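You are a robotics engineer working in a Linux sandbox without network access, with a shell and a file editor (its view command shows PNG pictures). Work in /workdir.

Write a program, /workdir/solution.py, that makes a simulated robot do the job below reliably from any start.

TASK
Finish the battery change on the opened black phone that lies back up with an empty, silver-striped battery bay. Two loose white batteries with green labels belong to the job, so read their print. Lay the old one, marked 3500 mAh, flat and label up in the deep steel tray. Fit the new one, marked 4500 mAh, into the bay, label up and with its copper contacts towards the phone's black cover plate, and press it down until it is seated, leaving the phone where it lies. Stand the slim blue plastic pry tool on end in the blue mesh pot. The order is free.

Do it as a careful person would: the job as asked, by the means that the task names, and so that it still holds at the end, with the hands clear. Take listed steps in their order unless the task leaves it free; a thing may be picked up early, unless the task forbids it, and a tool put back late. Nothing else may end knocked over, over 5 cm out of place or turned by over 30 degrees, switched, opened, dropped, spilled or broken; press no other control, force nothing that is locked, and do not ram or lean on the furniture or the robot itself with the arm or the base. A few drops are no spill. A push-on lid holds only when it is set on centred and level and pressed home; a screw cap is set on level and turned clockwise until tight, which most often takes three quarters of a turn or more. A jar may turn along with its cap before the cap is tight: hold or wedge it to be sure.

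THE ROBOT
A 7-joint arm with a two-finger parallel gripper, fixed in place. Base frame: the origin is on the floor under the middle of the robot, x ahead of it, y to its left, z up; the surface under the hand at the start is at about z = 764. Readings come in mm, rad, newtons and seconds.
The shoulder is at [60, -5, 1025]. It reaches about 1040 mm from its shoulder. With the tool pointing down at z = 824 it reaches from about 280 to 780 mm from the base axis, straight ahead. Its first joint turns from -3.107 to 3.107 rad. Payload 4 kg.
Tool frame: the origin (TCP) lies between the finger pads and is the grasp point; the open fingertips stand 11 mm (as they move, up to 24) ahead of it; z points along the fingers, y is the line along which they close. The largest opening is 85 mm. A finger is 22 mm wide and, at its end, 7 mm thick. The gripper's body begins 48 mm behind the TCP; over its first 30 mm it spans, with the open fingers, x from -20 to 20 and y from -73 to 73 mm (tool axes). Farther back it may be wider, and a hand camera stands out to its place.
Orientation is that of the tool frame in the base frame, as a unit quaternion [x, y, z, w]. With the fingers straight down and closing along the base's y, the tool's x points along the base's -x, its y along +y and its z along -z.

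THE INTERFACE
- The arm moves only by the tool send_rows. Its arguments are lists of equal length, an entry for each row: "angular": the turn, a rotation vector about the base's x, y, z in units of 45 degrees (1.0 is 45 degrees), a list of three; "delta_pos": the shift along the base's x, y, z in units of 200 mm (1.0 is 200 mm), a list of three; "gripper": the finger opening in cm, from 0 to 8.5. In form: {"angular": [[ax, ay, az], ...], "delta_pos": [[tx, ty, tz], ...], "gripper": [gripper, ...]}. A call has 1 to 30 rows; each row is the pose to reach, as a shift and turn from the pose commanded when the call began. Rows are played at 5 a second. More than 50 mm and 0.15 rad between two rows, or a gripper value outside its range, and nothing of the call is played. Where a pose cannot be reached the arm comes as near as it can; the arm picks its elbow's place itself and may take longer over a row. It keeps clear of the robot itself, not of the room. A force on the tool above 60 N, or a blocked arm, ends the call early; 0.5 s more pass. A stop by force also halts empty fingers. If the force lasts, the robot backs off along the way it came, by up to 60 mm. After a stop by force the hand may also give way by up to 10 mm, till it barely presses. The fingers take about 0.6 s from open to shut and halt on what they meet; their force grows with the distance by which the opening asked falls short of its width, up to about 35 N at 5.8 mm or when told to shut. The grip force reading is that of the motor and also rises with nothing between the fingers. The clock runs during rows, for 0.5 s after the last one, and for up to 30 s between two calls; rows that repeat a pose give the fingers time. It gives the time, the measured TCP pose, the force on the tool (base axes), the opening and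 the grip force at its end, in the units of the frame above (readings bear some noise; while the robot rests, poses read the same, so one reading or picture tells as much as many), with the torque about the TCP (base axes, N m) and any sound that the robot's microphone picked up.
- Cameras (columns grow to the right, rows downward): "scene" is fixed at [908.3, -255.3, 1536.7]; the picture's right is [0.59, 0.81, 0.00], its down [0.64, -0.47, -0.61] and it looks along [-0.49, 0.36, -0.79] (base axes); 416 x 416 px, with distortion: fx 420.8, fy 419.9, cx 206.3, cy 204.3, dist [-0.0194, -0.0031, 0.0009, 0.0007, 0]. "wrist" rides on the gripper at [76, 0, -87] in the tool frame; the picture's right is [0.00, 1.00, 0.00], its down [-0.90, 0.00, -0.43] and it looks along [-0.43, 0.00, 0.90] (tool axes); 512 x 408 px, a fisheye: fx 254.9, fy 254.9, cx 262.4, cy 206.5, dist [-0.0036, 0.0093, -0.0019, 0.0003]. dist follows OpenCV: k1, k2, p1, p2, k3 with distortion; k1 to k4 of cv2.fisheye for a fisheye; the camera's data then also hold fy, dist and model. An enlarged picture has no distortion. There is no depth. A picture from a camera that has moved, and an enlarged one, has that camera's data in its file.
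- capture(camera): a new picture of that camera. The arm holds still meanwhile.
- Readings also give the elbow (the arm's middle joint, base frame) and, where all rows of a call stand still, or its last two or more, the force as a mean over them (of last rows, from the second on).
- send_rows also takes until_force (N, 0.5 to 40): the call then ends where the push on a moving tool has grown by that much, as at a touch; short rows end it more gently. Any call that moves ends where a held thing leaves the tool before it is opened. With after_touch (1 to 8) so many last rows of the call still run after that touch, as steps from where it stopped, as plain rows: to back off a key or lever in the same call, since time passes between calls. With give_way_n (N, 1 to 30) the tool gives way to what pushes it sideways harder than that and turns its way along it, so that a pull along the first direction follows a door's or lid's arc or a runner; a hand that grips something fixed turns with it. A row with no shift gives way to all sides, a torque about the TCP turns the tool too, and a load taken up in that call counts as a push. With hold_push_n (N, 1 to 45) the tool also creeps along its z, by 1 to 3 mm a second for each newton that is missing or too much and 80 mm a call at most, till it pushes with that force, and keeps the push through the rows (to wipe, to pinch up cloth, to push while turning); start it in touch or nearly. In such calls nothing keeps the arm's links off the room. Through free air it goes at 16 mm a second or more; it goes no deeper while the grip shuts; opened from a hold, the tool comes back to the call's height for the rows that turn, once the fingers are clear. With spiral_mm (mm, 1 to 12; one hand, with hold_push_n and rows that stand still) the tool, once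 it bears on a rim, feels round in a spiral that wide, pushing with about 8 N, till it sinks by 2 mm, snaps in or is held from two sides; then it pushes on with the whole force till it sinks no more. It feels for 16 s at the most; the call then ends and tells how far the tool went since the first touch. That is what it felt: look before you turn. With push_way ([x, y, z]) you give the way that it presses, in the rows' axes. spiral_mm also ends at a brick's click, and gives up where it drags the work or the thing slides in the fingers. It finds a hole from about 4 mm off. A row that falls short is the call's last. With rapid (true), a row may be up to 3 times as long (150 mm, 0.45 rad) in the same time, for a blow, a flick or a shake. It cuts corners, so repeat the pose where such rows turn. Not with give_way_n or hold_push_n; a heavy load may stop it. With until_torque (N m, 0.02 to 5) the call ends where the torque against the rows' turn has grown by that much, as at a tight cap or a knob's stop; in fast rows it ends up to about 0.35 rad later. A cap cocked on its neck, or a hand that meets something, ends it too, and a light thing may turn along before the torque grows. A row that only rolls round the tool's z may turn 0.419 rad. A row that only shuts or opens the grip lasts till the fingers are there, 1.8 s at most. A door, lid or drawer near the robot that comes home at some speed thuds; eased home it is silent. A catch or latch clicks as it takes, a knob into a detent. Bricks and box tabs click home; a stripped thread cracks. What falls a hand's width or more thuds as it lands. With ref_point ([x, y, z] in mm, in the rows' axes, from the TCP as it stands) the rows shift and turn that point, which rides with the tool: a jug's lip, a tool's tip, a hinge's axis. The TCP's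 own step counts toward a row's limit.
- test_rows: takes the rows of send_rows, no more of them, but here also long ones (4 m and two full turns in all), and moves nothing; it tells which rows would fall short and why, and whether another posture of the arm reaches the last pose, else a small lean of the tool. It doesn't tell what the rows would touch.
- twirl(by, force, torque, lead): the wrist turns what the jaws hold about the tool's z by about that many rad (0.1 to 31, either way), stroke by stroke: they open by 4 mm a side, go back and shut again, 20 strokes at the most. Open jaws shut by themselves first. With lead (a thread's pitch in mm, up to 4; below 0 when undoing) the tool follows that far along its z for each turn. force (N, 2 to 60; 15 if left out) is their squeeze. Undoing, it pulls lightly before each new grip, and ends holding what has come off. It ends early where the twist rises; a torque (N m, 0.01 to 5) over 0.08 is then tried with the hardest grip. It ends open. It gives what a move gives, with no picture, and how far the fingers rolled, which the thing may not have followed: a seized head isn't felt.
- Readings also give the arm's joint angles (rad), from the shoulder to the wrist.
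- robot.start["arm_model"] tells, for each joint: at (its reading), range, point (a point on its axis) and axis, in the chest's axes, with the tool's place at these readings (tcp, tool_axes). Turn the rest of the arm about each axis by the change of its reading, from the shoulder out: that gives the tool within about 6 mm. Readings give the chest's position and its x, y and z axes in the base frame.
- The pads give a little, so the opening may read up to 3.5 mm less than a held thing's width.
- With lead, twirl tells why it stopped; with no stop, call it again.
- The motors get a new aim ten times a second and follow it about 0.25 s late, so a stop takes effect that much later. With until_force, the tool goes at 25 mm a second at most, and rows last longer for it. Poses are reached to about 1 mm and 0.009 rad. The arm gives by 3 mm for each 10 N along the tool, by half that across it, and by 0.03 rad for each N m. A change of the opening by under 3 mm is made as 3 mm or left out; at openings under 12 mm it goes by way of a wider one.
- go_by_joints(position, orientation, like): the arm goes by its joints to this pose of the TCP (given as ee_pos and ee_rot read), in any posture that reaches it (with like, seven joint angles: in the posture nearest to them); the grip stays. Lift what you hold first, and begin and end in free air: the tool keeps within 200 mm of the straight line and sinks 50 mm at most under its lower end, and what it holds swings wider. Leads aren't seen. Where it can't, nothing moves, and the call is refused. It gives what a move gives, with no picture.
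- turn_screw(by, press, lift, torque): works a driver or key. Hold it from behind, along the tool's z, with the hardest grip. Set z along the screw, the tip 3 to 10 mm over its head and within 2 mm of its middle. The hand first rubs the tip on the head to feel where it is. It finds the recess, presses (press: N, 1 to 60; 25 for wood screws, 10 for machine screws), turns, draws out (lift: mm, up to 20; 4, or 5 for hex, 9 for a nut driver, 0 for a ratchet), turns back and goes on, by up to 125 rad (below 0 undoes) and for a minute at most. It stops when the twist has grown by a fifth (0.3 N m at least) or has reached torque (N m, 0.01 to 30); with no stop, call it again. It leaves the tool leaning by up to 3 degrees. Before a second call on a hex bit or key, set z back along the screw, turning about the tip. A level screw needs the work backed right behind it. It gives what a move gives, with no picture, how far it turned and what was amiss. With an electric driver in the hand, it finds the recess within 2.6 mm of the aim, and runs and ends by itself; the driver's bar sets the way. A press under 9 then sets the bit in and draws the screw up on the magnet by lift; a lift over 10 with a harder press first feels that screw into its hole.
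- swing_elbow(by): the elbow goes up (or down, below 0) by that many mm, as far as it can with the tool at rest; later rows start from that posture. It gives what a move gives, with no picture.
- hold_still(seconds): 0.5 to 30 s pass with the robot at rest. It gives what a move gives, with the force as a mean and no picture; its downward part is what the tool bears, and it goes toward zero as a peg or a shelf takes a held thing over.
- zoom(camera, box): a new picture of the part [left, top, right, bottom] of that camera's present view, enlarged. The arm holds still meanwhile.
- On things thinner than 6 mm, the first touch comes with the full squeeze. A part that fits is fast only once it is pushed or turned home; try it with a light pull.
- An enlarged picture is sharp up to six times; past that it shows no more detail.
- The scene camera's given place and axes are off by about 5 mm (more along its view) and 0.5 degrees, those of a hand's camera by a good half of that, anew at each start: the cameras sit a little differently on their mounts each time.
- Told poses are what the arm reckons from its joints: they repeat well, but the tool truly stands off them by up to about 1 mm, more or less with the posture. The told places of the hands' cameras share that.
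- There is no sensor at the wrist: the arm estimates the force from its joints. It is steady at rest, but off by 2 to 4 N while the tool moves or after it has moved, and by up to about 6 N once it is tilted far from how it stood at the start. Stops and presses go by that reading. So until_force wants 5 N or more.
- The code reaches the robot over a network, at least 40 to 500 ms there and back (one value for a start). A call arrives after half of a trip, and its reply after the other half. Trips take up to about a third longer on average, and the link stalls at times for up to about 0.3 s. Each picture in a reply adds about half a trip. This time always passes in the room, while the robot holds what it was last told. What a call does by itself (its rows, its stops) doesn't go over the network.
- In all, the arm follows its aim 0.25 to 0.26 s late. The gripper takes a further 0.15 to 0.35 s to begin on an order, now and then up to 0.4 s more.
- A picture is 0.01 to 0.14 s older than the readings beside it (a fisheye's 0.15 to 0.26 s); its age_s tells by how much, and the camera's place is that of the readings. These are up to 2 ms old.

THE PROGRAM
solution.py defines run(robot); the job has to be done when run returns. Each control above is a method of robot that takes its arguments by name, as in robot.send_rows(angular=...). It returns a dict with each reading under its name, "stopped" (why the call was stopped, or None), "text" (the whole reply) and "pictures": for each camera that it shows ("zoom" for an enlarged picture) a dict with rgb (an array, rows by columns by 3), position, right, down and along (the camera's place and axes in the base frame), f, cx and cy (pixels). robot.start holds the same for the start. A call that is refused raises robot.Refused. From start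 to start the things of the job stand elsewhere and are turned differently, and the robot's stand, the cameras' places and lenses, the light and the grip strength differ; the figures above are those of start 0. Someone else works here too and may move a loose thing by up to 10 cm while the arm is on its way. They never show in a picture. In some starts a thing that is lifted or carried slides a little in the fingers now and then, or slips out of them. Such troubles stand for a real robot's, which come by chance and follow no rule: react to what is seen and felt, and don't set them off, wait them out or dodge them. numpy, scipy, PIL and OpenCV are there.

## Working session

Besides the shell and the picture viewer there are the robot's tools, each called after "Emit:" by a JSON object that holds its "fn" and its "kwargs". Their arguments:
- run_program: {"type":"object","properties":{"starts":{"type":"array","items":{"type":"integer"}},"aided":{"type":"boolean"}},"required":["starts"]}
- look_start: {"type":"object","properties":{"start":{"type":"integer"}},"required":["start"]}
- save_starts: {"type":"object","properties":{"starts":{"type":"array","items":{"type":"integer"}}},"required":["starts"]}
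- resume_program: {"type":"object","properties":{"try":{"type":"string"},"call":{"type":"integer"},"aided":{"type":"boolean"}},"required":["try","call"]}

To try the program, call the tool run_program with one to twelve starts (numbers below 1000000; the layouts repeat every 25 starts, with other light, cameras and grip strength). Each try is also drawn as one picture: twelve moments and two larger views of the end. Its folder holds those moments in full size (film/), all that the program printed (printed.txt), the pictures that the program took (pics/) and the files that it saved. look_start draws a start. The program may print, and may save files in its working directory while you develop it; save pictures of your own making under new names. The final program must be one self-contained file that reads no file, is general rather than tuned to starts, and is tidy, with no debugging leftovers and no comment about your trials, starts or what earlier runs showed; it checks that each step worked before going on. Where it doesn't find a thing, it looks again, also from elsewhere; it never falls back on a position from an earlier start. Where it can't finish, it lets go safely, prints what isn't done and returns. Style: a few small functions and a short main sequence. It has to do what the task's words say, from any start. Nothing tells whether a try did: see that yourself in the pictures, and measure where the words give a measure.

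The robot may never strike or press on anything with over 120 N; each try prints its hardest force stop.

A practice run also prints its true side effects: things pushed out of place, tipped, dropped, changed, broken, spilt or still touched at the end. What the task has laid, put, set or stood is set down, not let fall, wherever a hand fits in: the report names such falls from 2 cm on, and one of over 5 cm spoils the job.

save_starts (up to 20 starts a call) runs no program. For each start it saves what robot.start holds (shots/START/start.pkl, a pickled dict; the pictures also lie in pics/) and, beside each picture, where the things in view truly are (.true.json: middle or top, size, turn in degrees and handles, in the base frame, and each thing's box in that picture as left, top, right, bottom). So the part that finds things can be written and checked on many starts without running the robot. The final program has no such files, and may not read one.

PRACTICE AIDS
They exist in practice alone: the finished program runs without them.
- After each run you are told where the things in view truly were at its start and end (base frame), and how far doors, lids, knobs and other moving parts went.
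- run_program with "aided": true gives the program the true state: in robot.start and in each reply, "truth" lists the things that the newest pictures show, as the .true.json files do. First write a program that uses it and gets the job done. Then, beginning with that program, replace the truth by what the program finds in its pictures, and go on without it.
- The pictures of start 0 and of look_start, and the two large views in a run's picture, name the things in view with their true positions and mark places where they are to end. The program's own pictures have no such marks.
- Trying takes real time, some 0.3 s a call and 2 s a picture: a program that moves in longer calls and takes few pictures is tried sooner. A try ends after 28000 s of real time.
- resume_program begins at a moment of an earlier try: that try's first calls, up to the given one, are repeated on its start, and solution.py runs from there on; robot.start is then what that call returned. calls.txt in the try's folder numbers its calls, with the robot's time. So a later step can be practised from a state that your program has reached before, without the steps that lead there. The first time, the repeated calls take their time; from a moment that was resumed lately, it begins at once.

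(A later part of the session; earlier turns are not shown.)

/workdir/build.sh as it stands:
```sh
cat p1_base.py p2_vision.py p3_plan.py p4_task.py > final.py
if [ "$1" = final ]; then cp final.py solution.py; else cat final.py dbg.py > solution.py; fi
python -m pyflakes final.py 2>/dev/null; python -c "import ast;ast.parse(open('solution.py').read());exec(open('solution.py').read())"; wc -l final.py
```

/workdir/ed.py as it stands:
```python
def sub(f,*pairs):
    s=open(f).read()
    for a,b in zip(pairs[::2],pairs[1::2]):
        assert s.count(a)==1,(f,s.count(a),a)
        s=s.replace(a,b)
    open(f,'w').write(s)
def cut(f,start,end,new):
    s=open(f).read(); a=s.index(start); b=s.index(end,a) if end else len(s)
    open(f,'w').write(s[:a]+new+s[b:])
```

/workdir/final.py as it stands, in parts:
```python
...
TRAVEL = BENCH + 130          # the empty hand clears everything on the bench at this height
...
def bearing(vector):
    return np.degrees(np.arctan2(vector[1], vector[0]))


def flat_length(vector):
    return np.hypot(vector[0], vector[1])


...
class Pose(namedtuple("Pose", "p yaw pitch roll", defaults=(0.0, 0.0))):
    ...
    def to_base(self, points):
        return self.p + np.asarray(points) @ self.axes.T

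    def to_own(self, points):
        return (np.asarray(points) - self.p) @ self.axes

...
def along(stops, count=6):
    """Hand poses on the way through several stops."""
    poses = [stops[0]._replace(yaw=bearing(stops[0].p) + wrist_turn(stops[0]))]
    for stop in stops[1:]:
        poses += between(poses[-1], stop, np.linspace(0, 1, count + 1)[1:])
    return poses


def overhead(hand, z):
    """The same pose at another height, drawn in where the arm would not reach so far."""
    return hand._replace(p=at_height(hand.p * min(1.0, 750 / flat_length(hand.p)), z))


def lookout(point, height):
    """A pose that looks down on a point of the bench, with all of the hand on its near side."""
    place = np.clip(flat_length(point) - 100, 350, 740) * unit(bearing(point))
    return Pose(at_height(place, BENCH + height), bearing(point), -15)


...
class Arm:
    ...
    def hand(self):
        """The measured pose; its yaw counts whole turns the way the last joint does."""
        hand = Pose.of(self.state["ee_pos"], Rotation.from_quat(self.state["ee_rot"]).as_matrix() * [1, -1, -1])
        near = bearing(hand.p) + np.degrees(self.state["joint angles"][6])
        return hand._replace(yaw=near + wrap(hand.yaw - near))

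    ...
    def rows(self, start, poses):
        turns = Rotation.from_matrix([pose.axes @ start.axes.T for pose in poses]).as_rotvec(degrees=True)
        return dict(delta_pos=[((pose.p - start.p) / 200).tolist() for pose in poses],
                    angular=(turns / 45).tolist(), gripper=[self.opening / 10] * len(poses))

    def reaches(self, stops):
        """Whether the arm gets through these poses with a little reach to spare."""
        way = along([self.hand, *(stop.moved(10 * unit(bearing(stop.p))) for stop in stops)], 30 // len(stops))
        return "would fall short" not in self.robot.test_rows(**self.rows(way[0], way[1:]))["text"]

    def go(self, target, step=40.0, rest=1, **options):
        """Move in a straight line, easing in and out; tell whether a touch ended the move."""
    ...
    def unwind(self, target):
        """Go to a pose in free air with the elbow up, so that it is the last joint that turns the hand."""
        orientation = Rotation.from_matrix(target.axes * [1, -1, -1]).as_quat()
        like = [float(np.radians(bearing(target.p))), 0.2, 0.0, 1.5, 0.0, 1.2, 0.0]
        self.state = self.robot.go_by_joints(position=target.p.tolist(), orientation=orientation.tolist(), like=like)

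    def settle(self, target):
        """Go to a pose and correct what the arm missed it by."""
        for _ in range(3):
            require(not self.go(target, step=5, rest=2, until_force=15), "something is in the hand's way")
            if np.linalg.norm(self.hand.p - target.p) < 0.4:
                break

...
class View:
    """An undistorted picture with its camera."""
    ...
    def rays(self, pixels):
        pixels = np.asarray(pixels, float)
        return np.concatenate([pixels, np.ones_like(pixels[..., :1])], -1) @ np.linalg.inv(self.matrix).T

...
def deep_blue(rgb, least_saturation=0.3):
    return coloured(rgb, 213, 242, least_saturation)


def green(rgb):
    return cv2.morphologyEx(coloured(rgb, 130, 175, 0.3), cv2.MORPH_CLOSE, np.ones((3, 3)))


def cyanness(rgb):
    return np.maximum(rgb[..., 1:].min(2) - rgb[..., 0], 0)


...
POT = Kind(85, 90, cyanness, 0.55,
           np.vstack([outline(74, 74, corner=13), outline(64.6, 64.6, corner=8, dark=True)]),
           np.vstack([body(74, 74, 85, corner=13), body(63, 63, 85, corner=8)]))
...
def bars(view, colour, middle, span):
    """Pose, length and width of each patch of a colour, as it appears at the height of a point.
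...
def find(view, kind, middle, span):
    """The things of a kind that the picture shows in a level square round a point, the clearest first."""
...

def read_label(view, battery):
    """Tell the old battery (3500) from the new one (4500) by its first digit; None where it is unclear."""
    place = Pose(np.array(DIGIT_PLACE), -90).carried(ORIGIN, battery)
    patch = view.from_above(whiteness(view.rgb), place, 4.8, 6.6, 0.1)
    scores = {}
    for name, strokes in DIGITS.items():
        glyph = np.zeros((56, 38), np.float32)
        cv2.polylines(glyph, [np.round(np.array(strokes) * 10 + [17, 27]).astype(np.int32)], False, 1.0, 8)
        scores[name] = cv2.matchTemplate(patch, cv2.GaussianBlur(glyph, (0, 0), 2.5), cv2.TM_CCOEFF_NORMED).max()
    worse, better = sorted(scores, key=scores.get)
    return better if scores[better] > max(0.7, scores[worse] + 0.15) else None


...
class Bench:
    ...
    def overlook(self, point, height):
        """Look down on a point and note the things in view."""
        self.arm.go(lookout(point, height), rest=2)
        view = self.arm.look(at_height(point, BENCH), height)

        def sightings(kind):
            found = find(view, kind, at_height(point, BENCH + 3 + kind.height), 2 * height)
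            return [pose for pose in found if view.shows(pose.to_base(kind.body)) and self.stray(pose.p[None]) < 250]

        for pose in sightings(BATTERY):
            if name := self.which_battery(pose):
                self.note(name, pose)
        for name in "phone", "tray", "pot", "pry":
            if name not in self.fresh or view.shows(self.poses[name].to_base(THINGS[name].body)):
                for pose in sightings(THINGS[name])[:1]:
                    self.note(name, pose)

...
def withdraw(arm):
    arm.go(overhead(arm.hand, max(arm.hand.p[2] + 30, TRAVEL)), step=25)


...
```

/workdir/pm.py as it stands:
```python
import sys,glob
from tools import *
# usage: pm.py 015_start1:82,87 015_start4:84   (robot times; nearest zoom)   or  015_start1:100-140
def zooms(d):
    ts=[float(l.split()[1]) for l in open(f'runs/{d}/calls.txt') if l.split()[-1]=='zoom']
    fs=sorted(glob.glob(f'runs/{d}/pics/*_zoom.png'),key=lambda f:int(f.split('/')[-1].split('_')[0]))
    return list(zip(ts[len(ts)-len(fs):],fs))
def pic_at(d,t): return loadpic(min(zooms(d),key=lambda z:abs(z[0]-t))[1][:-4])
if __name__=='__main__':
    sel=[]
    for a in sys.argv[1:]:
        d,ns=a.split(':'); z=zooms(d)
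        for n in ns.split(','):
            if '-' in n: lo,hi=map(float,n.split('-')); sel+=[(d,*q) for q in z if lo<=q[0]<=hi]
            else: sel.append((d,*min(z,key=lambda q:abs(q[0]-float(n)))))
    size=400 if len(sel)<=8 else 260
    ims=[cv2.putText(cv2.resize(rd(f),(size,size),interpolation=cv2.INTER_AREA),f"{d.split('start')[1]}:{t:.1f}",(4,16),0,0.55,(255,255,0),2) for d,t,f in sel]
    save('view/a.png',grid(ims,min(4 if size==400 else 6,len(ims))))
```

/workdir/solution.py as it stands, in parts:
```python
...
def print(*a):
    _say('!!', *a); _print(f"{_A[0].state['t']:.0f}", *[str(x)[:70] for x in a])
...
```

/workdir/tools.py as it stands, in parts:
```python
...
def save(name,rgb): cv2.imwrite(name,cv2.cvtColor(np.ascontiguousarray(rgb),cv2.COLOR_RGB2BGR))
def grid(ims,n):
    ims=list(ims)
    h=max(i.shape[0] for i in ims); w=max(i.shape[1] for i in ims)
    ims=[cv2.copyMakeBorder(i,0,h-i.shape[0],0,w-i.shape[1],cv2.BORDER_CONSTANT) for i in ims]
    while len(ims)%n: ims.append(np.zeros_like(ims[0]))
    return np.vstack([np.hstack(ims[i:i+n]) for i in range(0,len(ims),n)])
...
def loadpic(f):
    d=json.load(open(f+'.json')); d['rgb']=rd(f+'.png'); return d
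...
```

Emit:
{"fn": "run_program", "kwargs": {"starts": [2,4,27]}}

```text
start 2: the program ran to its end; ended at 226 s after 120 calls; force stops 0; side effects: none; picture: runs/038_start2/film.png
truly, at the start (base frame, mm): old 3500 mAh battery middle [580.0, 297.0, 766.0], turned -45.0 degrees; inside of the steel wash tray top [424.0, 242.0, 767.0], turned -128.0 degrees; smartphone middle [587.0, 178.0, 770.0], turned -39.0 degrees; pry tool middle [645.0, 61.0, 770.0], turned -103.0 degrees; blue tool pot top [693.0, -42.0, 767.0], turned -45.0 degrees; steel wash tray middle [424.0, 242.0, 779.0], turned -128.0 degrees; vacuum button middle [364.0, 392.0, 792.0], slid to -0.0 (shut 0.0, open 2.0); spare parts box middle [698.0, 433.0, 1024.0], turned -44.0 degrees; spare parts box middle [628.0, 506.0, 1021.0], turned -44.0 degrees; earbud case lid middle [464.0, 415.0, 779.0], turned to -0.0 degrees (shut 0.0, open 100.0); usb plug middle [432.0, 393.0, 767.0], turned -57.0 degrees; spare parts box middle [701.0, 436.0, 997.0], turned -44.0 degrees; jar lid middle [591.0, 470.0, 847.0], turned -45.0 degrees; spare parts box middle [636.0, 502.0, 970.0], turned -44.0 degrees; perforated silicone pad middle [386.0, 498.0, 863.0], turned -45.0 degrees; spare parts box middle [701.0, 436.0, 970.0], turned -45.0 degrees
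truly, at the end (base frame, mm): old 3500 mAh battery middle [580.0, 297.0, 766.0], turned -45.0 degrees; inside of the steel wash tray top [424.0, 242.0, 767.0], turned -128.0 degrees; smartphone middle [587.0, 178.0, 770.0], turned -39.0 degrees; pry tool middle [692.0, -16.0, 810.0], turned -89.0 degrees; blue tool pot top [693.0, -42.0, 767.0], turned -45.0 degrees; mesh tool pot middle [693.0, -42.0, 808.0], turned -45.0 degrees; small work mat top [622.0, 108.0, 767.0], turned -45.0 degrees; new 4500 mAh battery middle [712.0, 125.0, 769.0], turned -45.0 degrees; board shield middle [618.0, 217.0, 773.0], turned -39.0 degrees; display frame middle [845.0, -70.0, 767.0], turned -32.0 degrees; bent tweezers middle [834.0, 37.0, 765.0], turned -36.0 degrees; thick usb plug middle [835.0, -134.0, 774.0], turned 25.0 degrees; bent tweezer leg middle [841.0, 36.0, 765.0], turned to -0.0 degrees (shut 0.0, open 5.0); shallow bench drawer middle [548.0, 213.0, 707.0], slid to 0.0 (shut 0.0, open 270.0); crumpled tissue middle [881.0, 89.0, 773.0], its own corners [[843.0, 84.0, 764.0], [887.0, 56.0, 765.0], [921.0, 93.0, 772.0], [878.0, 123.0, 768.0]], 86% lying open; steel wash tray middle [424.0, 242.0, 779.0], turned -128.0 degrees
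truly, parts that move: vacuum button slides from 0 (shut) to 2 (open) mm: -0 at the start, -0 to -0 on the way, -0 at the end; earbud case lid turns from 0 (shut) to 100 (open) degrees: -0 at the start, -0 to -0 on the way, -0 at the end; shallow bench drawer slides from 0 (shut) to 270 (open) mm: 0 at the start, 0 to 0 on the way, 0 at the end; white phone charging port slides from 0 (shut) to 0 (open) mm: 0 at the start, 0 to 0 on the way, 0 at the end; white phone power key slides from 0 (shut) to 0 (open) mm: -0 at the start, -0 to -0 on the way, -0 at the end; bent tweezer leg turns from 0 (shut) to 5 (open) degrees: -0 at the start, -0 to -0 on the way, -0 at the end
77 trouble: tipped
126 trouble: tipped
156 on its side 5.9
225 all done

start 4: the program ran to its end; ended at 247 s after 162 calls; force stops 0; side effects: none; picture: runs/038_start4/film.png
truly, at the start (base frame, mm): old 3500 mAh battery middle [651.0, 297.0, 766.0], turned -45.0 degrees; inside of the steel wash tray top [495.0, 269.0, 767.0], turned 45.0 degrees; smartphone middle [648.0, 174.0, 770.0], turned 136.0 degrees; pry tool middle [692.0, 71.0, 770.0], turned -19.0 degrees; blue tool pot top [764.0, -42.0, 767.0], turned -45.0 degrees; phone back cover middle [330.0, 374.0, 767.0], turned -45.0 degrees; heat button middle [433.0, 393.0, 819.0], slid to -0.0 (shut 0.0, open 2.0); vacuum button middle [435.0, 391.0, 792.0], slid to -0.0 (shut 0.0, open 2.0); long usb lead middle [288.0, 594.0, 836.0]; perforated silicone pad middle [457.0, 498.0, 863.0], turned -46.0 degrees; usb plug middle [503.0, 393.0, 767.0], turned -57.0 degrees; steel wash tray middle [495.0, 269.0, 779.0], turned 45.0 degrees; screen separator middle [502.0, 538.0, 814.0], turned -45.0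 degrees; earbud case lid middle [534.0, 415.0, 779.0], turned to -0.0 degrees (shut 0.0, open 100.0); earbud case middle [534.0, 415.0, 767.0], turned -45.0 degrees; separator cord middle [537.0, 588.0, 836.0]
truly, at the end (base frame, mm): old 3500 mAh battery middle [651.0, 297.0, 766.0], turned -45.0 degrees; inside of the steel wash tray top [495.0, 269.0, 767.0], turned 45.0 degrees; smartphone middle [648.0, 174.0, 770.0], turned 136.0 degrees; pry tool middle [764.0, -15.0, 811.0], turned -99.0 degrees; blue tool pot top [764.0, -42.0, 767.0], turned -45.0 degrees; mesh tool pot middle [764.0, -42.0, 808.0], turned -45.0 degrees; spare parts box middle [973.0, 230.0, 1024.0], turned -45.0 degrees; spare parts box middle [904.0, 300.0, 1024.0], turned -44.0 degrees; spare parts box middle [976.0, 233.0, 997.0], turned -45.0 degrees; small work mat top [693.0, 108.0, 767.0], turned -45.0 degrees; spare parts box middle [906.0, 302.0, 997.0], turned -44.0 degrees; spare parts box middle [976.0, 232.0, 970.0], turned -45.0 degrees; board shield middle [614.0, 139.0, 773.0], turned 136.0 degrees; spare parts box middle [1044.0, 166.0, 997.0], turned -45.0 degrees; new 4500 mAh battery middle [783.0, 125.0, 769.0], turned -45.0 degrees; spare parts box middle [908.0, 302.0, 970.0], turned -45.0 degrees
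truly, parts that move: heat button slides from 0 (shut) to 2 (open) mm: -0 at the start, -0 to -0 on the way, -0 at the end; vacuum button slides from 0 (shut) to 2 (open) mm: -0 at the start, -0 to -0 on the way, -0 at the end; earbud case lid turns from 0 (shut) to 100 (open) degrees: -0 at the start, -0 to -0 on the way, -0 at the end; white phone charging port slides from 0 (shut) to 0 (open) mm: 0 at the start, 0 to 0 on the way, 0 at the end; shallow bench drawer slides from 0 (shut) to 270 (open) mm: 0 at the start, 0 to 0 on the way, 0 at the end; white phone power key slides from 0 (shut) to 0 (open) mm: -0 at the start, -0 to -0 on the way, -0 at the end; bent tweezer leg turns from 0 (shut) to 5 (open) degrees: -0 at the start, -0 to -0 on the way, -0 at the end
ch
212 trouble while emptying the hand: a pose is out of the arm's reach
213 trouble while emptying the hand: a pose is out of the arm's reach
214 trouble: a pose is out of the arm's reach
215 trouble while emptying the hand: a pose is out of the arm's reach
216 trouble while emptying the hand: a pose is out of the arm's reach
217 trouble while emptying the hand: a pose is out of the arm's reach
221 trouble: a pose is out of the arm's reach
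221 trouble while emptying the hand: a pose is out of the arm's reach
222 trouble while emptying the hand: a pose is out of the arm's reach
223 trouble while emptying the hand: a pose is out of the arm's reach
224 trouble: a pose is out of the arm's reach
225 trouble while emptying the hand: a pose is out of the arm's reach
226 trouble while emptying the hand: a pose is out of the arm's reach
226 trouble while emptying the hand: a pose is out of the arm's reach
227 trouble: a pose is out of the arm's reach
228 trouble while emptying the hand: a pose is out of the arm's reach
229 trouble while emptying the hand: a pose is out of the arm's reach
230 trouble while emptying the hand: a pose is out of the arm's reach
231 trouble: a pose is out of the arm's reach
232 trouble while emptying the hand: a pose is out of the arm's reach
232 trouble while emptying the hand: a pose is out of the arm's reach
233 trouble while emptying the hand: a pose is out of the arm's reach
234 trouble: a pose is out of the arm's reach
235 trouble while emptying the hand: a pose is out of the arm's reach
236 trouble while emptying the hand: a pose is out of the arm's reach
236 trouble while emptying the hand: a pose is out of the arm's reach
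237 trouble: a pose is out of the arm's reach
238 trouble while emptying the hand: a pose is out of the arm's reach
239 trouble while emptying the hand: a pose is out of the arm's reach
240 trouble while emptying the hand: a pose is out of the arm's reach
241 trouble: a pose is out of the arm's reach
242 trouble while emptying the hand: a pose is out of the arm's reach
242 trouble while emptying the hand: a pose is out of the arm's reach
243 trouble while emptying the hand: a pose is out of the arm's reach
244 trouble: a pose is out of the arm's reach
245 trouble while emptying the hand: a pose is out of the arm's reach
246 trouble while emptying the hand: a pose is out of the arm's reach
247 trouble while emptying the hand: a pose is out of the arm's reach
247 not done: the pry tool does not stand in the pot

start 27: the program ran to its end; ended at 295 s after 151 calls; force stops 0; side effects: none; picture: runs/038_start27/film.png
truly, at the start (base frame, mm): old 3500 mAh battery middle [580.0, 297.0, 766.0], turned -45.0 degrees; inside of the steel wash tray top [424.0, 242.0, 767.0], turned -128.0 degrees; smartphone middle [587.0, 178.0, 770.0], turned -39.0 degrees; pry tool middle [645.0, 61.0, 770.0], turned -103.0 degrees; blue tool pot top [693.0, -42.0, 767.0], turned -45.0 degrees; steel wash tray middle [424.0, 242.0, 779.0], turned -128.0 degrees; small work mat top [622.0, 108.0, 767.0], turned -45.0 degrees; board shield middle [617.0, 217.0, 773.0], turned -39.0 degrees; mesh tool pot middle [693.0, -42.0, 808.0], turned -45.0 degrees; shallow bench drawer middle [548.0, 213.0, 707.0], slid to 0.0 (shut 0.0, open 270.0); new 4500 mAh battery middle [712.0, 125.0, 769.0], turned -45.0 degrees; heat button middle [362.0, 393.0, 819.0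], slid to -0.0 (shut 0.0, open 2.0); spare parts box middle [765.0, 368.0, 1024.0], turned -45.0 degrees; spare parts box middle [698.0, 433.0, 1024.0], turned -44.0 degrees; vacuum button middle [364.0, 392.0, 792.0], slid to -0.0 (shut 0.0, open 2.0); spare parts box middle [768.0, 370.0, 997.0], turned -46.0 degrees
truly, at the end (base frame, mm): old 3500 mAh battery middle [580.0, 297.0, 766.0], turned -45.0 degrees; inside of the steel wash tray top [424.0, 242.0, 767.0], turned -128.0 degrees; smartphone middle [587.0, 178.0, 770.0], turned -39.0 degrees; pry tool middle [718.0, -41.0, 809.0], turned -48.0 degrees; blue tool pot top [693.0, -42.0, 767.0], turned -46.0 degrees; mesh tool pot middle [693.0, -42.0, 808.0], turned -46.0 degrees; small work mat top [622.0, 108.0, 767.0], turned -45.0 degrees; new 4500 mAh battery middle [712.0, 125.0, 769.0], turned -45.0 degrees; board shield middle [618.0, 217.0, 773.0], turned -39.0 degrees; display frame middle [845.0, -70.0, 767.0], turned -32.0 degrees; bent tweezers middle [834.0, 37.0, 765.0], turned -36.0 degrees; thick usb plug middle [835.0, -134.0, 774.0], turned 25.0 degrees; bent tweezer leg middle [841.0, 36.0, 765.0], turned to -0.0 degrees (shut 0.0, open 5.0); shallow bench drawer middle [548.0, 213.0, 707.0], slid to 0.0 (shut 0.0, open 270.0); crumpled tissue middle [881.0, 89.0, 773.0], its own corners [[843.0, 84.0, 764.0], [887.0, 56.0, 765.0], [921.0, 93.0, 772.0], [878.0, 123.0, 768.0]], 86% lying open; steel wash tray middle [424.0, 242.0, 779.0], turned -128.0 degrees
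truly, parts that move: shallow bench drawer slides from 0 (shut) to 270 (open) mm: 0 at the start, 0 to 0 on the way, 0 at the end; heat button slides from 0 (shut) to 2 (open) mm: -0 at the start, -0 to -0 on the way, -0 at the end; vacuum button slides from 0 (shut) to 2 (open) mm: -0 at the start, -0 to -0 on the way, -0 at the end; earbud case lid turns from 0 (shut) to 100 (open) degrees: -0 at the start, -0 to -0 on the way, -0 at the end; white phone charging port slides from 0 (shut) to 0 (open) mm: 0 at the start, 0 to 0 on the way, 0 at the end; white phone power key slides from 0 (shut) to 0 (open) mm: -0 at the start, -0 to -0 on the way, -0 at the end; bent tweezer leg turns from 0 (shut) to 5 (open) degrees: -0 at the start, -0 to -0 on the way, -0 at the end
81 trouble: tipped
115 on its side 6.1
181 trouble: stopped in row 4: the held thing left the tool
287 trouble: stopped in row 10: the held thing left the tool
293 all done
```

```bash
cd /workdir; grep -v "while emptying" runs/038_start4/log.txt | cut -c1-175 | sed -n '/on its side/,$p' | head -40; echo; grep -E "choose_side|REL|carry|!!" runs/038_start27/log.txt runs/038_start2/log.txt -h | cut -c1-150 | tail -32
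```

```text
!! on its side 6.1
101 carry [688.9  90.7 806. ] 135.0 0.1 -0.1 -> None 
104 touch 42.5 -> True hand [688.5  90.4 790.9] 135.0 0.0 0.0 w 6.1 F [0.7 2.2 2.6] 
105 set_opening 15.000000000000005 -> None hand [688.5  90.4 791. ] 135.0 0.0 0.0 w 14.7 F [0.9 2.2 2. ] 
114 locate pot -> [763.4 -42.1 849.2] 45.2 -0.0 0.0 
116 locate pry -> [689.2  89.9 773. ] 135.0 0.0 0.0 
116 choose_grip pry 7 -> [661.6 117.5 793.5] -45.0 -30.0 -0.0 open 17 
122 confirm pry -> [689.1  89.8 773. ] 135.0 0.0 0.0 
127 touch 22 [0. 0. 1.] -> True hand [661.2 117.6 793.2] -45.0 -30.1 -0.1 w 14.7 F [0.1 1.  1.5] 
131 set_opening 0 -> None hand [661.5 117.3 793.1] -45.0 -30.3 0.1 w 6.1 F [-0.4  0.9  4.4] 
135 measure -> None in hand [ 23.4  -0.  -37.2] -0.1 30.3 -0.2 w 6.1
135 choose_side [763.4 -42.1 849.2] 45.2 -0.0 0.0 -> 255.2052958473946 
141 carry [748.6  83.  888.8] -104.8 50.7 0.1 -> None 
145 carry [763.8 -40.4 948.8] -104.8 50.7 0.1 -> None 
145 confirm pot -> [764.  -41.9 850. ] 45.4 0.0 0.0 
147 carry [764.4 -40.1 949.6] -104.8 50.7 0.1 -> None 
147 measure -> None in hand [ 23.6  -0.  -36.8] -0.1 29.3 -0.2 w 6.1
157 touch 30 -> True hand [764.7 -40.3 852.2] -104.6 51.8 0.3 w 6.1 F [ 0.   0.6 -0.6] 
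REL [ 14.1   7.6 -39.1] -149.3 81.1 0.8
159 set_opening 16.500000000000007 -> None hand [764.3 -39.6 851.7] -104.6 51.8 0.3 w 16.6 F [ 0.2  0.8 -1. ] 
!! trouble: a pose is out of the arm's reach
!! trouble: a pose is out of the arm's reach
!! trouble: a pose is out of the arm's reach
!! trouble: a pose is out of the arm's reach
!! trouble: a pose is out of the arm's reach
!! trouble: a pose is out of the arm's reach
!! trouble: a pose is out of the arm's reach
!! trouble: a pose is out of the arm's reach
!! trouble: a pose is out of the arm's reach
!! trouble: a pose is out of the arm's reach
!! trouble: a pose is out of the arm's reach
!! trouble: a pose is out of the arm's reach
!! trouble: a pose is out of the arm's reach
!! trouble: a pose is out of the arm's reach
!! trouble: a pose is out of the arm's reach
!! trouble: a pose is out of the arm's reach
!! trouble: a pose is out of the arm's reach
!! trouble: a pose is out of the arm's reach
!! not done: the pry tool does not stand in the pot

!! trouble: tipped
!! on its side 6.1
118 carry [645.4  78.3 806.2] 134.6 0.0 0.0 -> None 
160 choose_side [692.1 -42.5 850.3] 45.2 -0.0 0.0 -> 270.1924910827747 
167 carry [678.3  84.5 889.8] -89.8 51.0 0.0 -> None 
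171 carry [691.8 -40.7 949.8] -89.8 51.0 0.0 -> None 
174 carry [692.5 -40.2 949.8] -89.8 51.0 0.0 -> None 
!! trouble: stopped in row 4: the held thing left the tool
223 carry [632.9  68.9 804.2] -15.0 0.0 0.0 -> None 
264 choose_side [692.5 -41.8 850.1] 44.6 -0.0 0.0 -> 269.6099277706231 
272 carry [677.4  85.7 889.7] -90.4 51.1 -0.0 -> None 
276 carry [690.7 -39.6 949.7] -90.4 51.1 -0.0 -> None 
279 carry [691.4 -40.1 949.9] -90.4 51.1 -0.0 -> None 
!! trouble: stopped in row 10: the held thing left the tool
!! all done
!! trouble: tipped
!! trouble: tipped
!! on its side 5.9
158 carry [633.9  95.3 805.9] 134.2 0.2 -0.1 -> None 
194 choose_side [692.2 -41.5 849.9] 45.0 -0.0 0.0 -> 269.9972862579354 
200 carry [677.4  84.6 889.5] -90.0 51.0 0.1 -> None 
204 carry [692.7 -39.7 949.5] -90.0 51.0 0.1 -> None 
206 carry [693.2 -40.3 950. ] -90.0 51.0 0.1 -> None 
REL [ 11.4  11.8 -39. ] -133.5 81.3 1.0
!! all done
```

View /workdir/runs/038_start4/film.png

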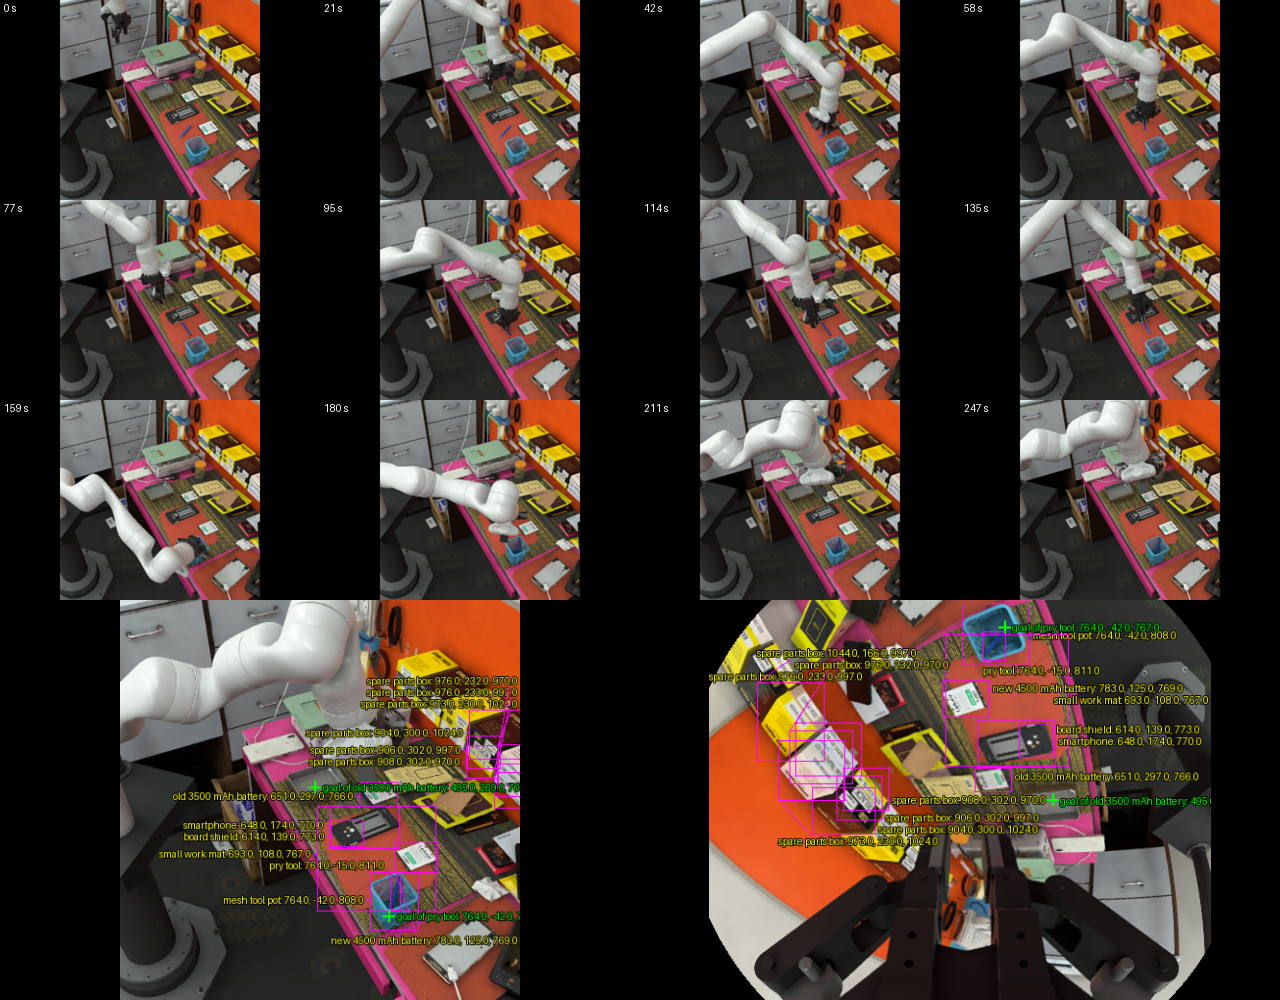

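```bash
cd /workdir && awk '$2>156 && $2<176' runs/038_start4/calls.txt | tr '\n' ';'; cat final.py > solution.py; cat >> solution.py <<'EOF'

def run(robot):
    robot.start["pictures"] = robot.capture(camera="wrist")["pictures"]
    arm = Arm(robot); arm.opening = 16.5
    def show(tag): print(tag, arm.hand.p.round(), np.round(arm.hand[1:]), np.round(arm.state['joint angles'], 2), np.round(arm.state['elbow']))
    show('start')
    withdraw(arm); show('withdrawn')
    target = lookout(np.array([764., -42, 850]), 190)
    way = along([arm.hand, target], 14)
    print(robot.test_rows(**arm.rows(way[0], way[1:]))["text"][:600])
    for k in range(2):
        try: arm.go(target, rest=2)
        except Trouble: print([l[:400] for l in arm.state['text'].split('\n') if 'reach' in l])
        show('went')
    arm.unwind(target); show('unwound')
EOF
```

```text
87 156.8 s send_rows;88 156.9 s zoom;89 158.8 s send_rows;90 158.9 s zoom;91 160.6 s send_rows;92 160.8 s zoom;93 162.3 s send_rows;94 164.6 s send_rows;95 167.2 s send_rows;96 169.9 s send_rows;97 171.4 s send_rows;98 172.8 s send_rows;99 175.3 s send_rows;
```

Emit:
{"fn": "resume_program", "kwargs": {"try": "038_start4", "call": 92}}

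```text
start 4: the program ran to its end; ended at 171 s after 6 calls; force stops 0; side effects: none; picture: runs/039_start4/film.png
truly, at the start (base frame, mm): old 3500 mAh battery middle [651.0, 297.0, 766.0], turned -45.0 degrees; inside of the steel wash tray top [495.0, 269.0, 767.0], turned 45.0 degrees; smartphone middle [648.0, 174.0, 770.0], turned 136.0 degrees; pry tool middle [692.0, 71.0, 770.0], turned -19.0 degrees; blue tool pot top [764.0, -42.0, 767.0], turned -45.0 degrees; phone back cover middle [330.0, 374.0, 767.0], turned -45.0 degrees; heat button middle [433.0, 393.0, 819.0], slid to -0.0 (shut 0.0, open 2.0); vacuum button middle [435.0, 391.0, 792.0], slid to -0.0 (shut 0.0, open 2.0); long usb lead middle [288.0, 594.0, 836.0]; perforated silicone pad middle [457.0, 498.0, 863.0], turned -46.0 degrees; usb plug middle [503.0, 393.0, 767.0], turned -57.0 degrees; steel wash tray middle [495.0, 269.0, 779.0], turned 45.0 degrees; screen separator middle [502.0, 538.0, 814.0], turned -45.0 degrees; earbud case lid middle [534.0, 415.0, 779.0], turned to -0.0 degrees (shut 0.0, open 100.0); earbud case middle [534.0, 415.0, 767.0], turned -45.0 degrees; separator cord middle [537.0, 588.0, 836.0]
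truly, at the end (base frame, mm): old 3500 mAh battery middle [651.0, 297.0, 766.0], turned -45.0 degrees; inside of the steel wash tray top [495.0, 269.0, 767.0], turned 45.0 degrees; smartphone middle [648.0, 174.0, 770.0], turned 136.0 degrees; pry tool middle [764.0, -15.0, 811.0], turned -99.0 degrees; blue tool pot top [764.0, -42.0, 767.0], turned -45.0 degrees; mesh tool pot middle [764.0, -42.0, 808.0], turned -45.0 degrees; small work mat top [693.0, 108.0, 767.0], turned -45.0 degrees; board shield middle [614.0, 139.0, 773.0], turned 136.0 degrees; new 4500 mAh battery middle [783.0, 125.0, 769.0], turned -45.0 degrees; display frame middle [916.0, -70.0, 767.0], turned -32.0 degrees; bent tweezers middle [905.0, 36.0, 765.0], turned -36.0 degrees; thick usb plug middle [906.0, -135.0, 774.0], turned 25.0 degrees; bent tweezer leg middle [911.0, 36.0, 765.0], turned to -0.0 degrees (shut 0.0, open 5.0); shallow bench drawer middle [619.0, 213.0, 707.0], slid to 0.0 (shut 0.0, open 270.0); crumpled tissue middle [952.0, 88.0, 773.0], its own corners [[914.0, 84.0, 764.0], [958.0, 56.0, 765.0], [992.0, 92.0, 772.0], [949.0, 123.0, 768.0]], 86% lying open; rubber sheet middle [982.0, -113.0, 762.0], turned -45.0 degrees
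truly, parts that move: heat button slides from 0 (shut) to 2 (open) mm: -0 at the start, -0 to -0 on the way, -0 at the end; vacuum button slides from 0 (shut) to 2 (open) mm: -0 at the start, -0 to -0 on the way, -0 at the end; earbud case lid turns from 0 (shut) to 100 (open) degrees: -0 at the start, -0 to -0 on the way, -0 at the end; shallow bench drawer slides from 0 (shut) to 270 (open) mm: 0 at the start, 0 to 0 on the way, 0 at the end; bent tweezer leg turns from 0 (shut) to 5 (open) degrees: -0 at the start, -0 to -0 on the way, -0 at the end
start [764. -40. 862.] [-104.   52.    0.] [-0.43  1.26 -0.08  0.65 -0.83  1.46 -1.23] [ 422. -171. 1154.]
withdrawn [749. -39. 894.] [-104.   52.    0.] [-0.44  1.17 -0.08  0.74 -0.82  1.45 -1.23] [ 408. -170. 1190.]
would fall short: row 4, 5, 6, 7 (row 4: joint 4 at its end (1 is at the shoulder); short by 6.0 mm and 0.157 rad; another posture of the arm reaches the last pose)
['out of reach, approached as far as the arm can: row 5 (row 5: joint 4 at its end (1 is at the shoulder); short by 4.0 mm and 0.122 rad)']
went [729. -38. 907.] [-83.  37.   1.] [-0.32  1.38  0.06  0.05 -0.7   1.94 -1.31] [ 451. -134. 1106.]
['out of reach, approached as far as the arm can: row 2 (row 2: joint 4 at its end (1 is at the shoulder); short by 5.0 mm and 0.122 rad)']
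went [725. -37. 908.] [-80.  35.   1.] [-0.3   1.36  0.08  0.05 -0.68  1.95 -1.26] [ 451. -127. 1112.]
unwound [664. -37. 954.] [ -3. -15.   0.] [-0.01  0.59  0.09  1.38 -0.08  0.92  0.07] [ 295.   -8. 1374.]
```

```bash
cd /workdir && python - <<'EOF'
from ed import *
sub('p1_base.py',
'''def overhead(hand, z):''','''def overhead(hand, z, radius=750):''',
'''min(1.0, 750 / flat_length(hand.p))''','''min(1.0, radius / flat_length(hand.p))''',
'''    def settle(self, target):''','''    def travel(self, target):
        """Go through free air; where the straight way is out of reach, draw in first and go by the joints."""
        if not self.reaches([target]):
            self.go(overhead(self.hand, TRAVEL + 60, radius=600))
            self.unwind(target)
        self.go(target, rest=2)

    def settle(self, target):''')
sub('p3_plan.py','self.arm.go(lookout(point, height), rest=2)','self.arm.travel(lookout(point, height))')
sub('p2_vision.py','''def read_label(view, battery):''','''def pry_in_pot(view, pot):
    """The pry tool's pose if it shows inside the pot's rim; x runs down to its foot.

    Either end of the blue bar may be the one on the floor: the right choice brings the other end to a wall.
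    """
    found = bars(view, partial(deep_blue, least_saturation=0.45), pot.p, 130)
    lines = [pose.to_base([[2 - length / 2, 0, 0], [length / 2 - 2, 0, 0]])
             for pose, length, _ in sorted(found, key=lambda bar: -bar[1]) if length > 10]
    ends = next((ends for ends in lines if np.abs(pot.to_own(ends)[:, :2]).max() < 38), None)
    if ends is None:
        return None
    options = []
    for down, up in ends - view.eye, ends[::-1] - view.eye:
        foot = view.eye + down * (down[2] + 3 - POT.height) / down[2]
        tops = view.eye + up * np.linspace(0.9, np.linalg.norm(foot - view.eye) / np.linalg.norm(up), 100)[:, None]
        top = tops[np.argmin(np.abs(np.linalg.norm(tops - foot, axis=1) - 85))]
        foot_out, top_out = np.abs(pot.to_own([foot, top])[:, :2]).max(1) - 30
        slope = np.degrees(np.arctan2(top[2] - foot[2], flat_length(top - foot)))
        options.append((max(foot_out, 0) + abs(top_out), Pose((foot + top) / 2, bearing(foot - top), slope)))
    return min(options, key=lambda option: option[0])[1]


def read_label(view, battery):''')
EOF
sh build.sh final && cat > t_lean.py <<'EOF'
import sys,glob,re
from final import *
from tools import loadpic
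from pm import zooms
import json
def last_pot_view(d):
    for t,f in zooms(d)[::-1]:
        v=View(loadpic(f[:-4]))
        if v.eye[2]<1030 or v.eye[2]>1080: continue
        ray=v.rays(np.array(v.rgb.shape[1::-1])/2); c=v.eye+ray*(850-v.eye[2])/ray[2]
        if np.linalg.norm(v.rays([0,0])/np.linalg.norm(v.rays([0,0]))-ray/np.linalg.norm(ray))>0.6: continue
        ps=find(v,POT,c,60)
        if ps: return t,v,ps[0]
for d in sys.argv[1:]:
    r=last_pot_view(d)
    if not r: print(d,'no view'); continue
    t,v,pot=r; p=pry_in_pot(v,pot)
    print(d,t,pot.p.round(), None if p is None else (p.p.round(),round(p.yaw),round(p.pitch)))
EOF
python t_lean.py 034_start20{0,1,2,3,4,5} 031_start111 037_start2 037_start4 038_start2 038_start27 033_start1{18,19,20,21,22,23,24} 032_start11{2,3,4,5,6,7}
```

```text
1110 final.py
034_start200 205.9 [ 691. -113.  851.] (array([ 710., -100.,  811.]), -146, 80)
034_start201 265.0 [691. -40. 854.] (array([706., -25., 813.]), -128, 75)
034_start202 213.7 [691. -42. 850.] (array([678., -22., 802.]), -130, 53)
034_start203 215.6 [731. -77. 859.] (array([746., -64., 818.]), -127, 75)
034_start204 239.1 [765. -42. 855.] (array([780., -27., 814.]), -129, 75)
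034_start205 472.0 [726. -80. 850.] (array([728., -77., 797.]), -88, 41)
031_start111 406.3 [ 756. -122.  850.] (array([ 746., -107.,  802.]), -115, 52)
037_start2 140.3 [694. -43. 853.] (array([710., -30., 812.]), -130, 76)
037_start4 125.6 [764. -42. 850.] (array([778., -30., 809.]), -129, 75)
038_start2 225.8 [694. -43. 853.] (array([695., -18., 810.]), -98, 70)
038_start27 294.6 [697. -42. 852.] (array([721., -46., 809.]), -161, 64)
033_start118 307.6 [659.  -9. 862.] (array([682., -26., 809.]), 30, 44)
033_start119 268.3 [ 691. -113.  848.] (array([709., -98., 808.]), -125, 80)
033_start120 291.8 [ 765. -113.  853.] (array([ 778., -125.,  812.]), 157, 72)
033_start121 219.2 [724. -77. 852.] (array([742., -93., 812.]), 124, 81)
033_start122 209.9 [575. -22. 853.] (array([590.,  -6., 812.]), -121, 76)
033_start123 314.5 [605.  12. 854.] (array([624.,  28., 814.]), -128, 81)
033_start124 300.6 [ 696. -114.  854.] (array([ 710., -100.,  813.]), -129, 75)
032_start112 215.4 [ 693. -114.  851.] (array([ 709., -101.,  810.]), -129, 75)
032_start113 257.2 [727.  -2. 857.] (array([744.,  13., 817.]), -123, 79)
032_start114 353.9 [588.  -6. 857.] (array([603.,  10., 817.]), -131, 78)
032_start115 215.8 [701.  36. 854.] (array([718.,  48., 814.]), -129, 75)
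032_start116 243.5 [ 693. -112.  854.] (array([711., -97., 814.]), -121, 79)
032_start117 274.6 [762. -41. 852.] (array([776., -27., 811.]), -129, 74)
```

```bash
cd /workdir; python pm.py 033_start118:307.6 033_start120:291.8 033_start121:219.2 038_start27:294.6 && grep -E "locate pot|confirm pot|choose_side" runs/033_start118/log.txt | tail -4 | cut -c1-120
```

```text
242 locate pot -> [656.6  -6.5 850.5] 44.9 -0.0 0.0 
266 choose_side [656.6  -6.5 850.5] 44.9 -0.0 0.0 -> 224.9499925144089 
282 confirm pot -> [657.5  -6.  850.8] 44.9 0.0 0.0 
306 locate pot -> [656.2  -6.4 850.3] 45.0 -0.0 0.0 
```

View /workdir/view/a.png

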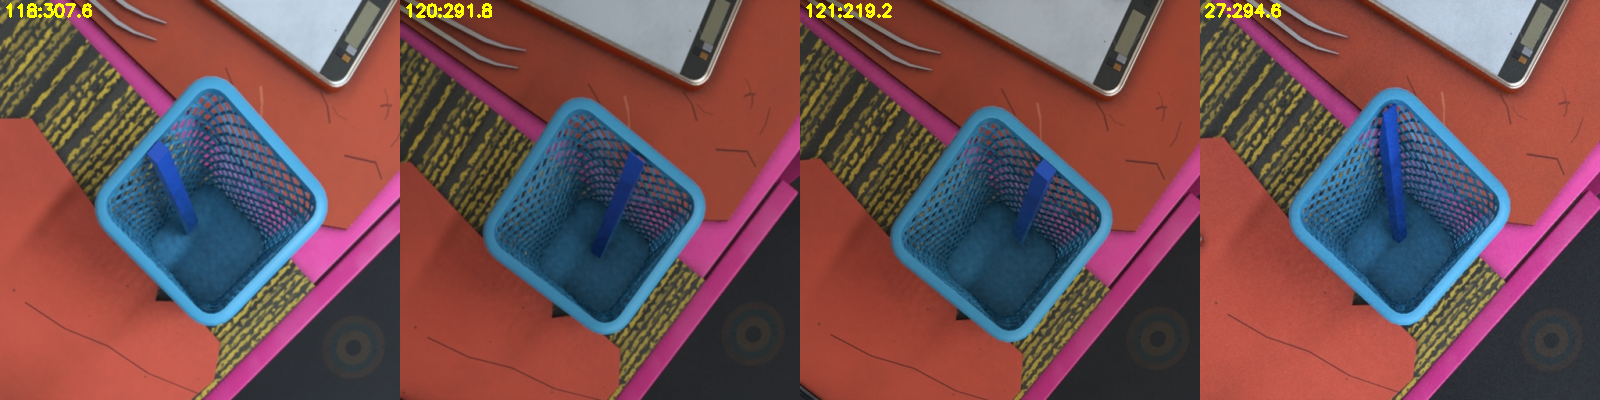

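```bash
cd /workdir && cat > t_lean2.py <<'EOF'
import sys
sys.argv=sys.argv[:1]
from t_lean import *
from tools import save,grid
ims=[]
for d in '033_start118 033_start120 034_start205 034_start202 031_start111 034_start203'.split():
    t,v,pot=last_pot_view(d)
    print(d,[(pot.to_own(p.p)[:2].round().tolist(),round(l),round(w)) for p,l,w in bars(v,partial(deep_blue,least_saturation=0.45),pot.p,130)])
    m=deep_blue(v.rgb,0.45); im=v.rgb.copy(); im[m>0]=[255,255,0]
    ims.append(cv2.resize(np.uint8(im),(260,260)))
save('view/a.png',grid(ims,6))
EOF
python t_lean2.py
```

```text
033_start118 [([16.0, 5.0], 36, 9), ([-5.0, -14.0], 44, 12)]
033_start120 [([-4.0, -11.0], 44, 18)]
034_start205 [([-1.0, 11.0], 54, 8)]
034_start202 [([1.0, 25.0], 54, 8)]
031_start111 [([1.0, 22.0], 53, 8)]
034_start203 [([14.0, 5.0], 40, 9), ([-5.0, -14.0], 40, 11)]
```

View /workdir/view/a.png

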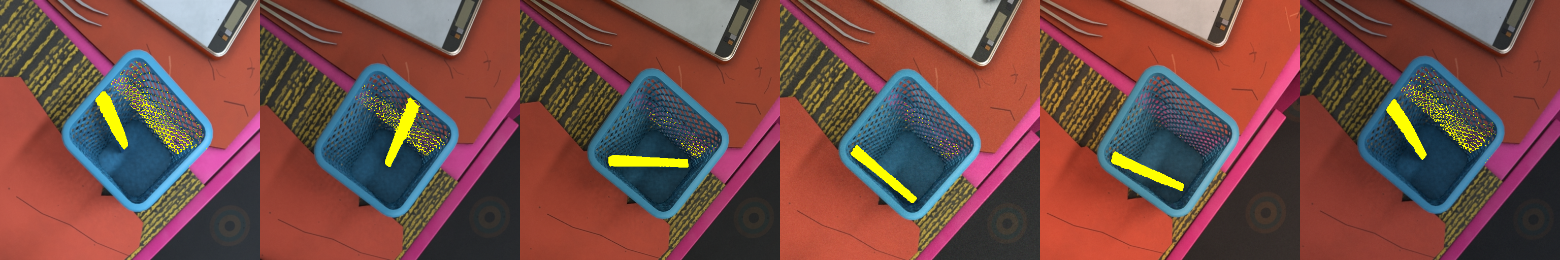

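```bash
cd /workdir && python - <<'EOF'
from ed import *
sub('p2_vision.py','''def green(rgb):''','''def solid_blue(rgb):
    """Deep blue without the specks that a coloured background makes in the pot's mesh."""
    return cv2.morphologyEx(deep_blue(rgb, 0.45), cv2.MORPH_OPEN, np.ones((5, 5)))


def green(rgb):''',
'bars(view, partial(deep_blue, least_saturation=0.45), pot.p, 130)','bars(view, solid_blue, pot.p, 130)')
EOF
sh build.sh final; cat > t_lean3.py <<'EOF'
import sys,glob
from final import *
from tools import loadpic
from pm import zooms
from multiprocessing import Pool
def one(d):
    out=[]
    for t,f in zooms(d):
        v=View(loadpic(f[:-4]))
        if v.eye[2]<1030 or v.eye[2]>1080: continue
        ray=v.rays(np.array(v.rgb.shape[1::-1])/2); c=v.eye+ray*(850-v.eye[2])/ray[2]
        if not 0.3<np.linalg.norm(v.rays([0,0])/np.linalg.norm(v.rays([0,0]))-ray/np.linalg.norm(ray))<0.6: continue
        if np.mean(cyanness(v.rgb)>30)<0.05: continue
        ps=find(v,POT,c,60)
        if ps:
            pot=ps[0]; k=(850.5-v.eye[2])/(pot.p[2]-v.eye[2]); pot=pot._replace(p=v.eye+(pot.p-v.eye)*k)
            p=pry_in_pot(v,pot); out.append(f"{t:.0f}:"+('-' if p is None else f"{p.pitch:.0f}"))
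    return d[:3]+'/'+d[9:]+' '+','.join(out)
ds=sorted(x[5:] for x in glob.glob('runs/0*_start*') if 19<=int(x[5:8])<=38 and int(x[5:8]) not in (35,36))
with Pool(4) as P: print(' | '.join(P.map(one,ds)))
EOF
timeout 550 python t_lean3.py 2>&1 | tail -5
```

```text
1115 final.py
019/10 433:78 | 019/11 179:-,299:76 | 019/16 208:81 | 019/20 450:74 | 019/21 214:84 | 019/8 198:82 | 020/20  | 021/32 264:84 | 021/34 337:75 | 021/37 204:75 | 021/38 478:80 | 021/39 247:77 | 021/40 308:80 | 022/38  | 023/38 215:83 | 023/42 609:83 | 023/43 251:81 | 023/44 435:81 | 023/47 276:76 | 024/42 320:77 | 024/48 272:75 | 024/49 298:77 | 024/58 243:81 | 025/42  | 026/0  | 026/16  | 026/21  | 026/32  | 027/100 279:81 | 027/101 252:76 | 027/102 266:-,314:-,352:-,405:- | 027/103 236:74 | 027/104 282:72 | 027/105 403:76 | 028/102  | 029/102 556:-,611:-,724:80 | 030/0  | 030/15 362:77 | 030/17 303:76 | 030/2 392:76 | 031/106 296:82 | 031/107 272:82 | 031/108 342:81 | 031/109 332:77 | 031/110 305:81 | 031/111 406:52 | 032/112 215:75 | 032/113 257:79 | 032/114 354:77 | 032/115 216:75 | 032/116 244:79 | 032/117 275:74 | 033/118 308:78 | 033/119 268:81 | 033/120 238:-,292:71 | 033/121 219:82 | 033/122 210:76 | 033/123 314:81 | 033/124 301:75 | 034/200 206:80 | 034/201 265:75 | 034/202 214:53 | 034/203 216:74 | 034/204 239:75 | 034/205 472:41 | 037/2 140:76 | 037/4 126:76 | 037/5  | 038/2 226:70 | 038/27 295:65 | 038/4 
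```

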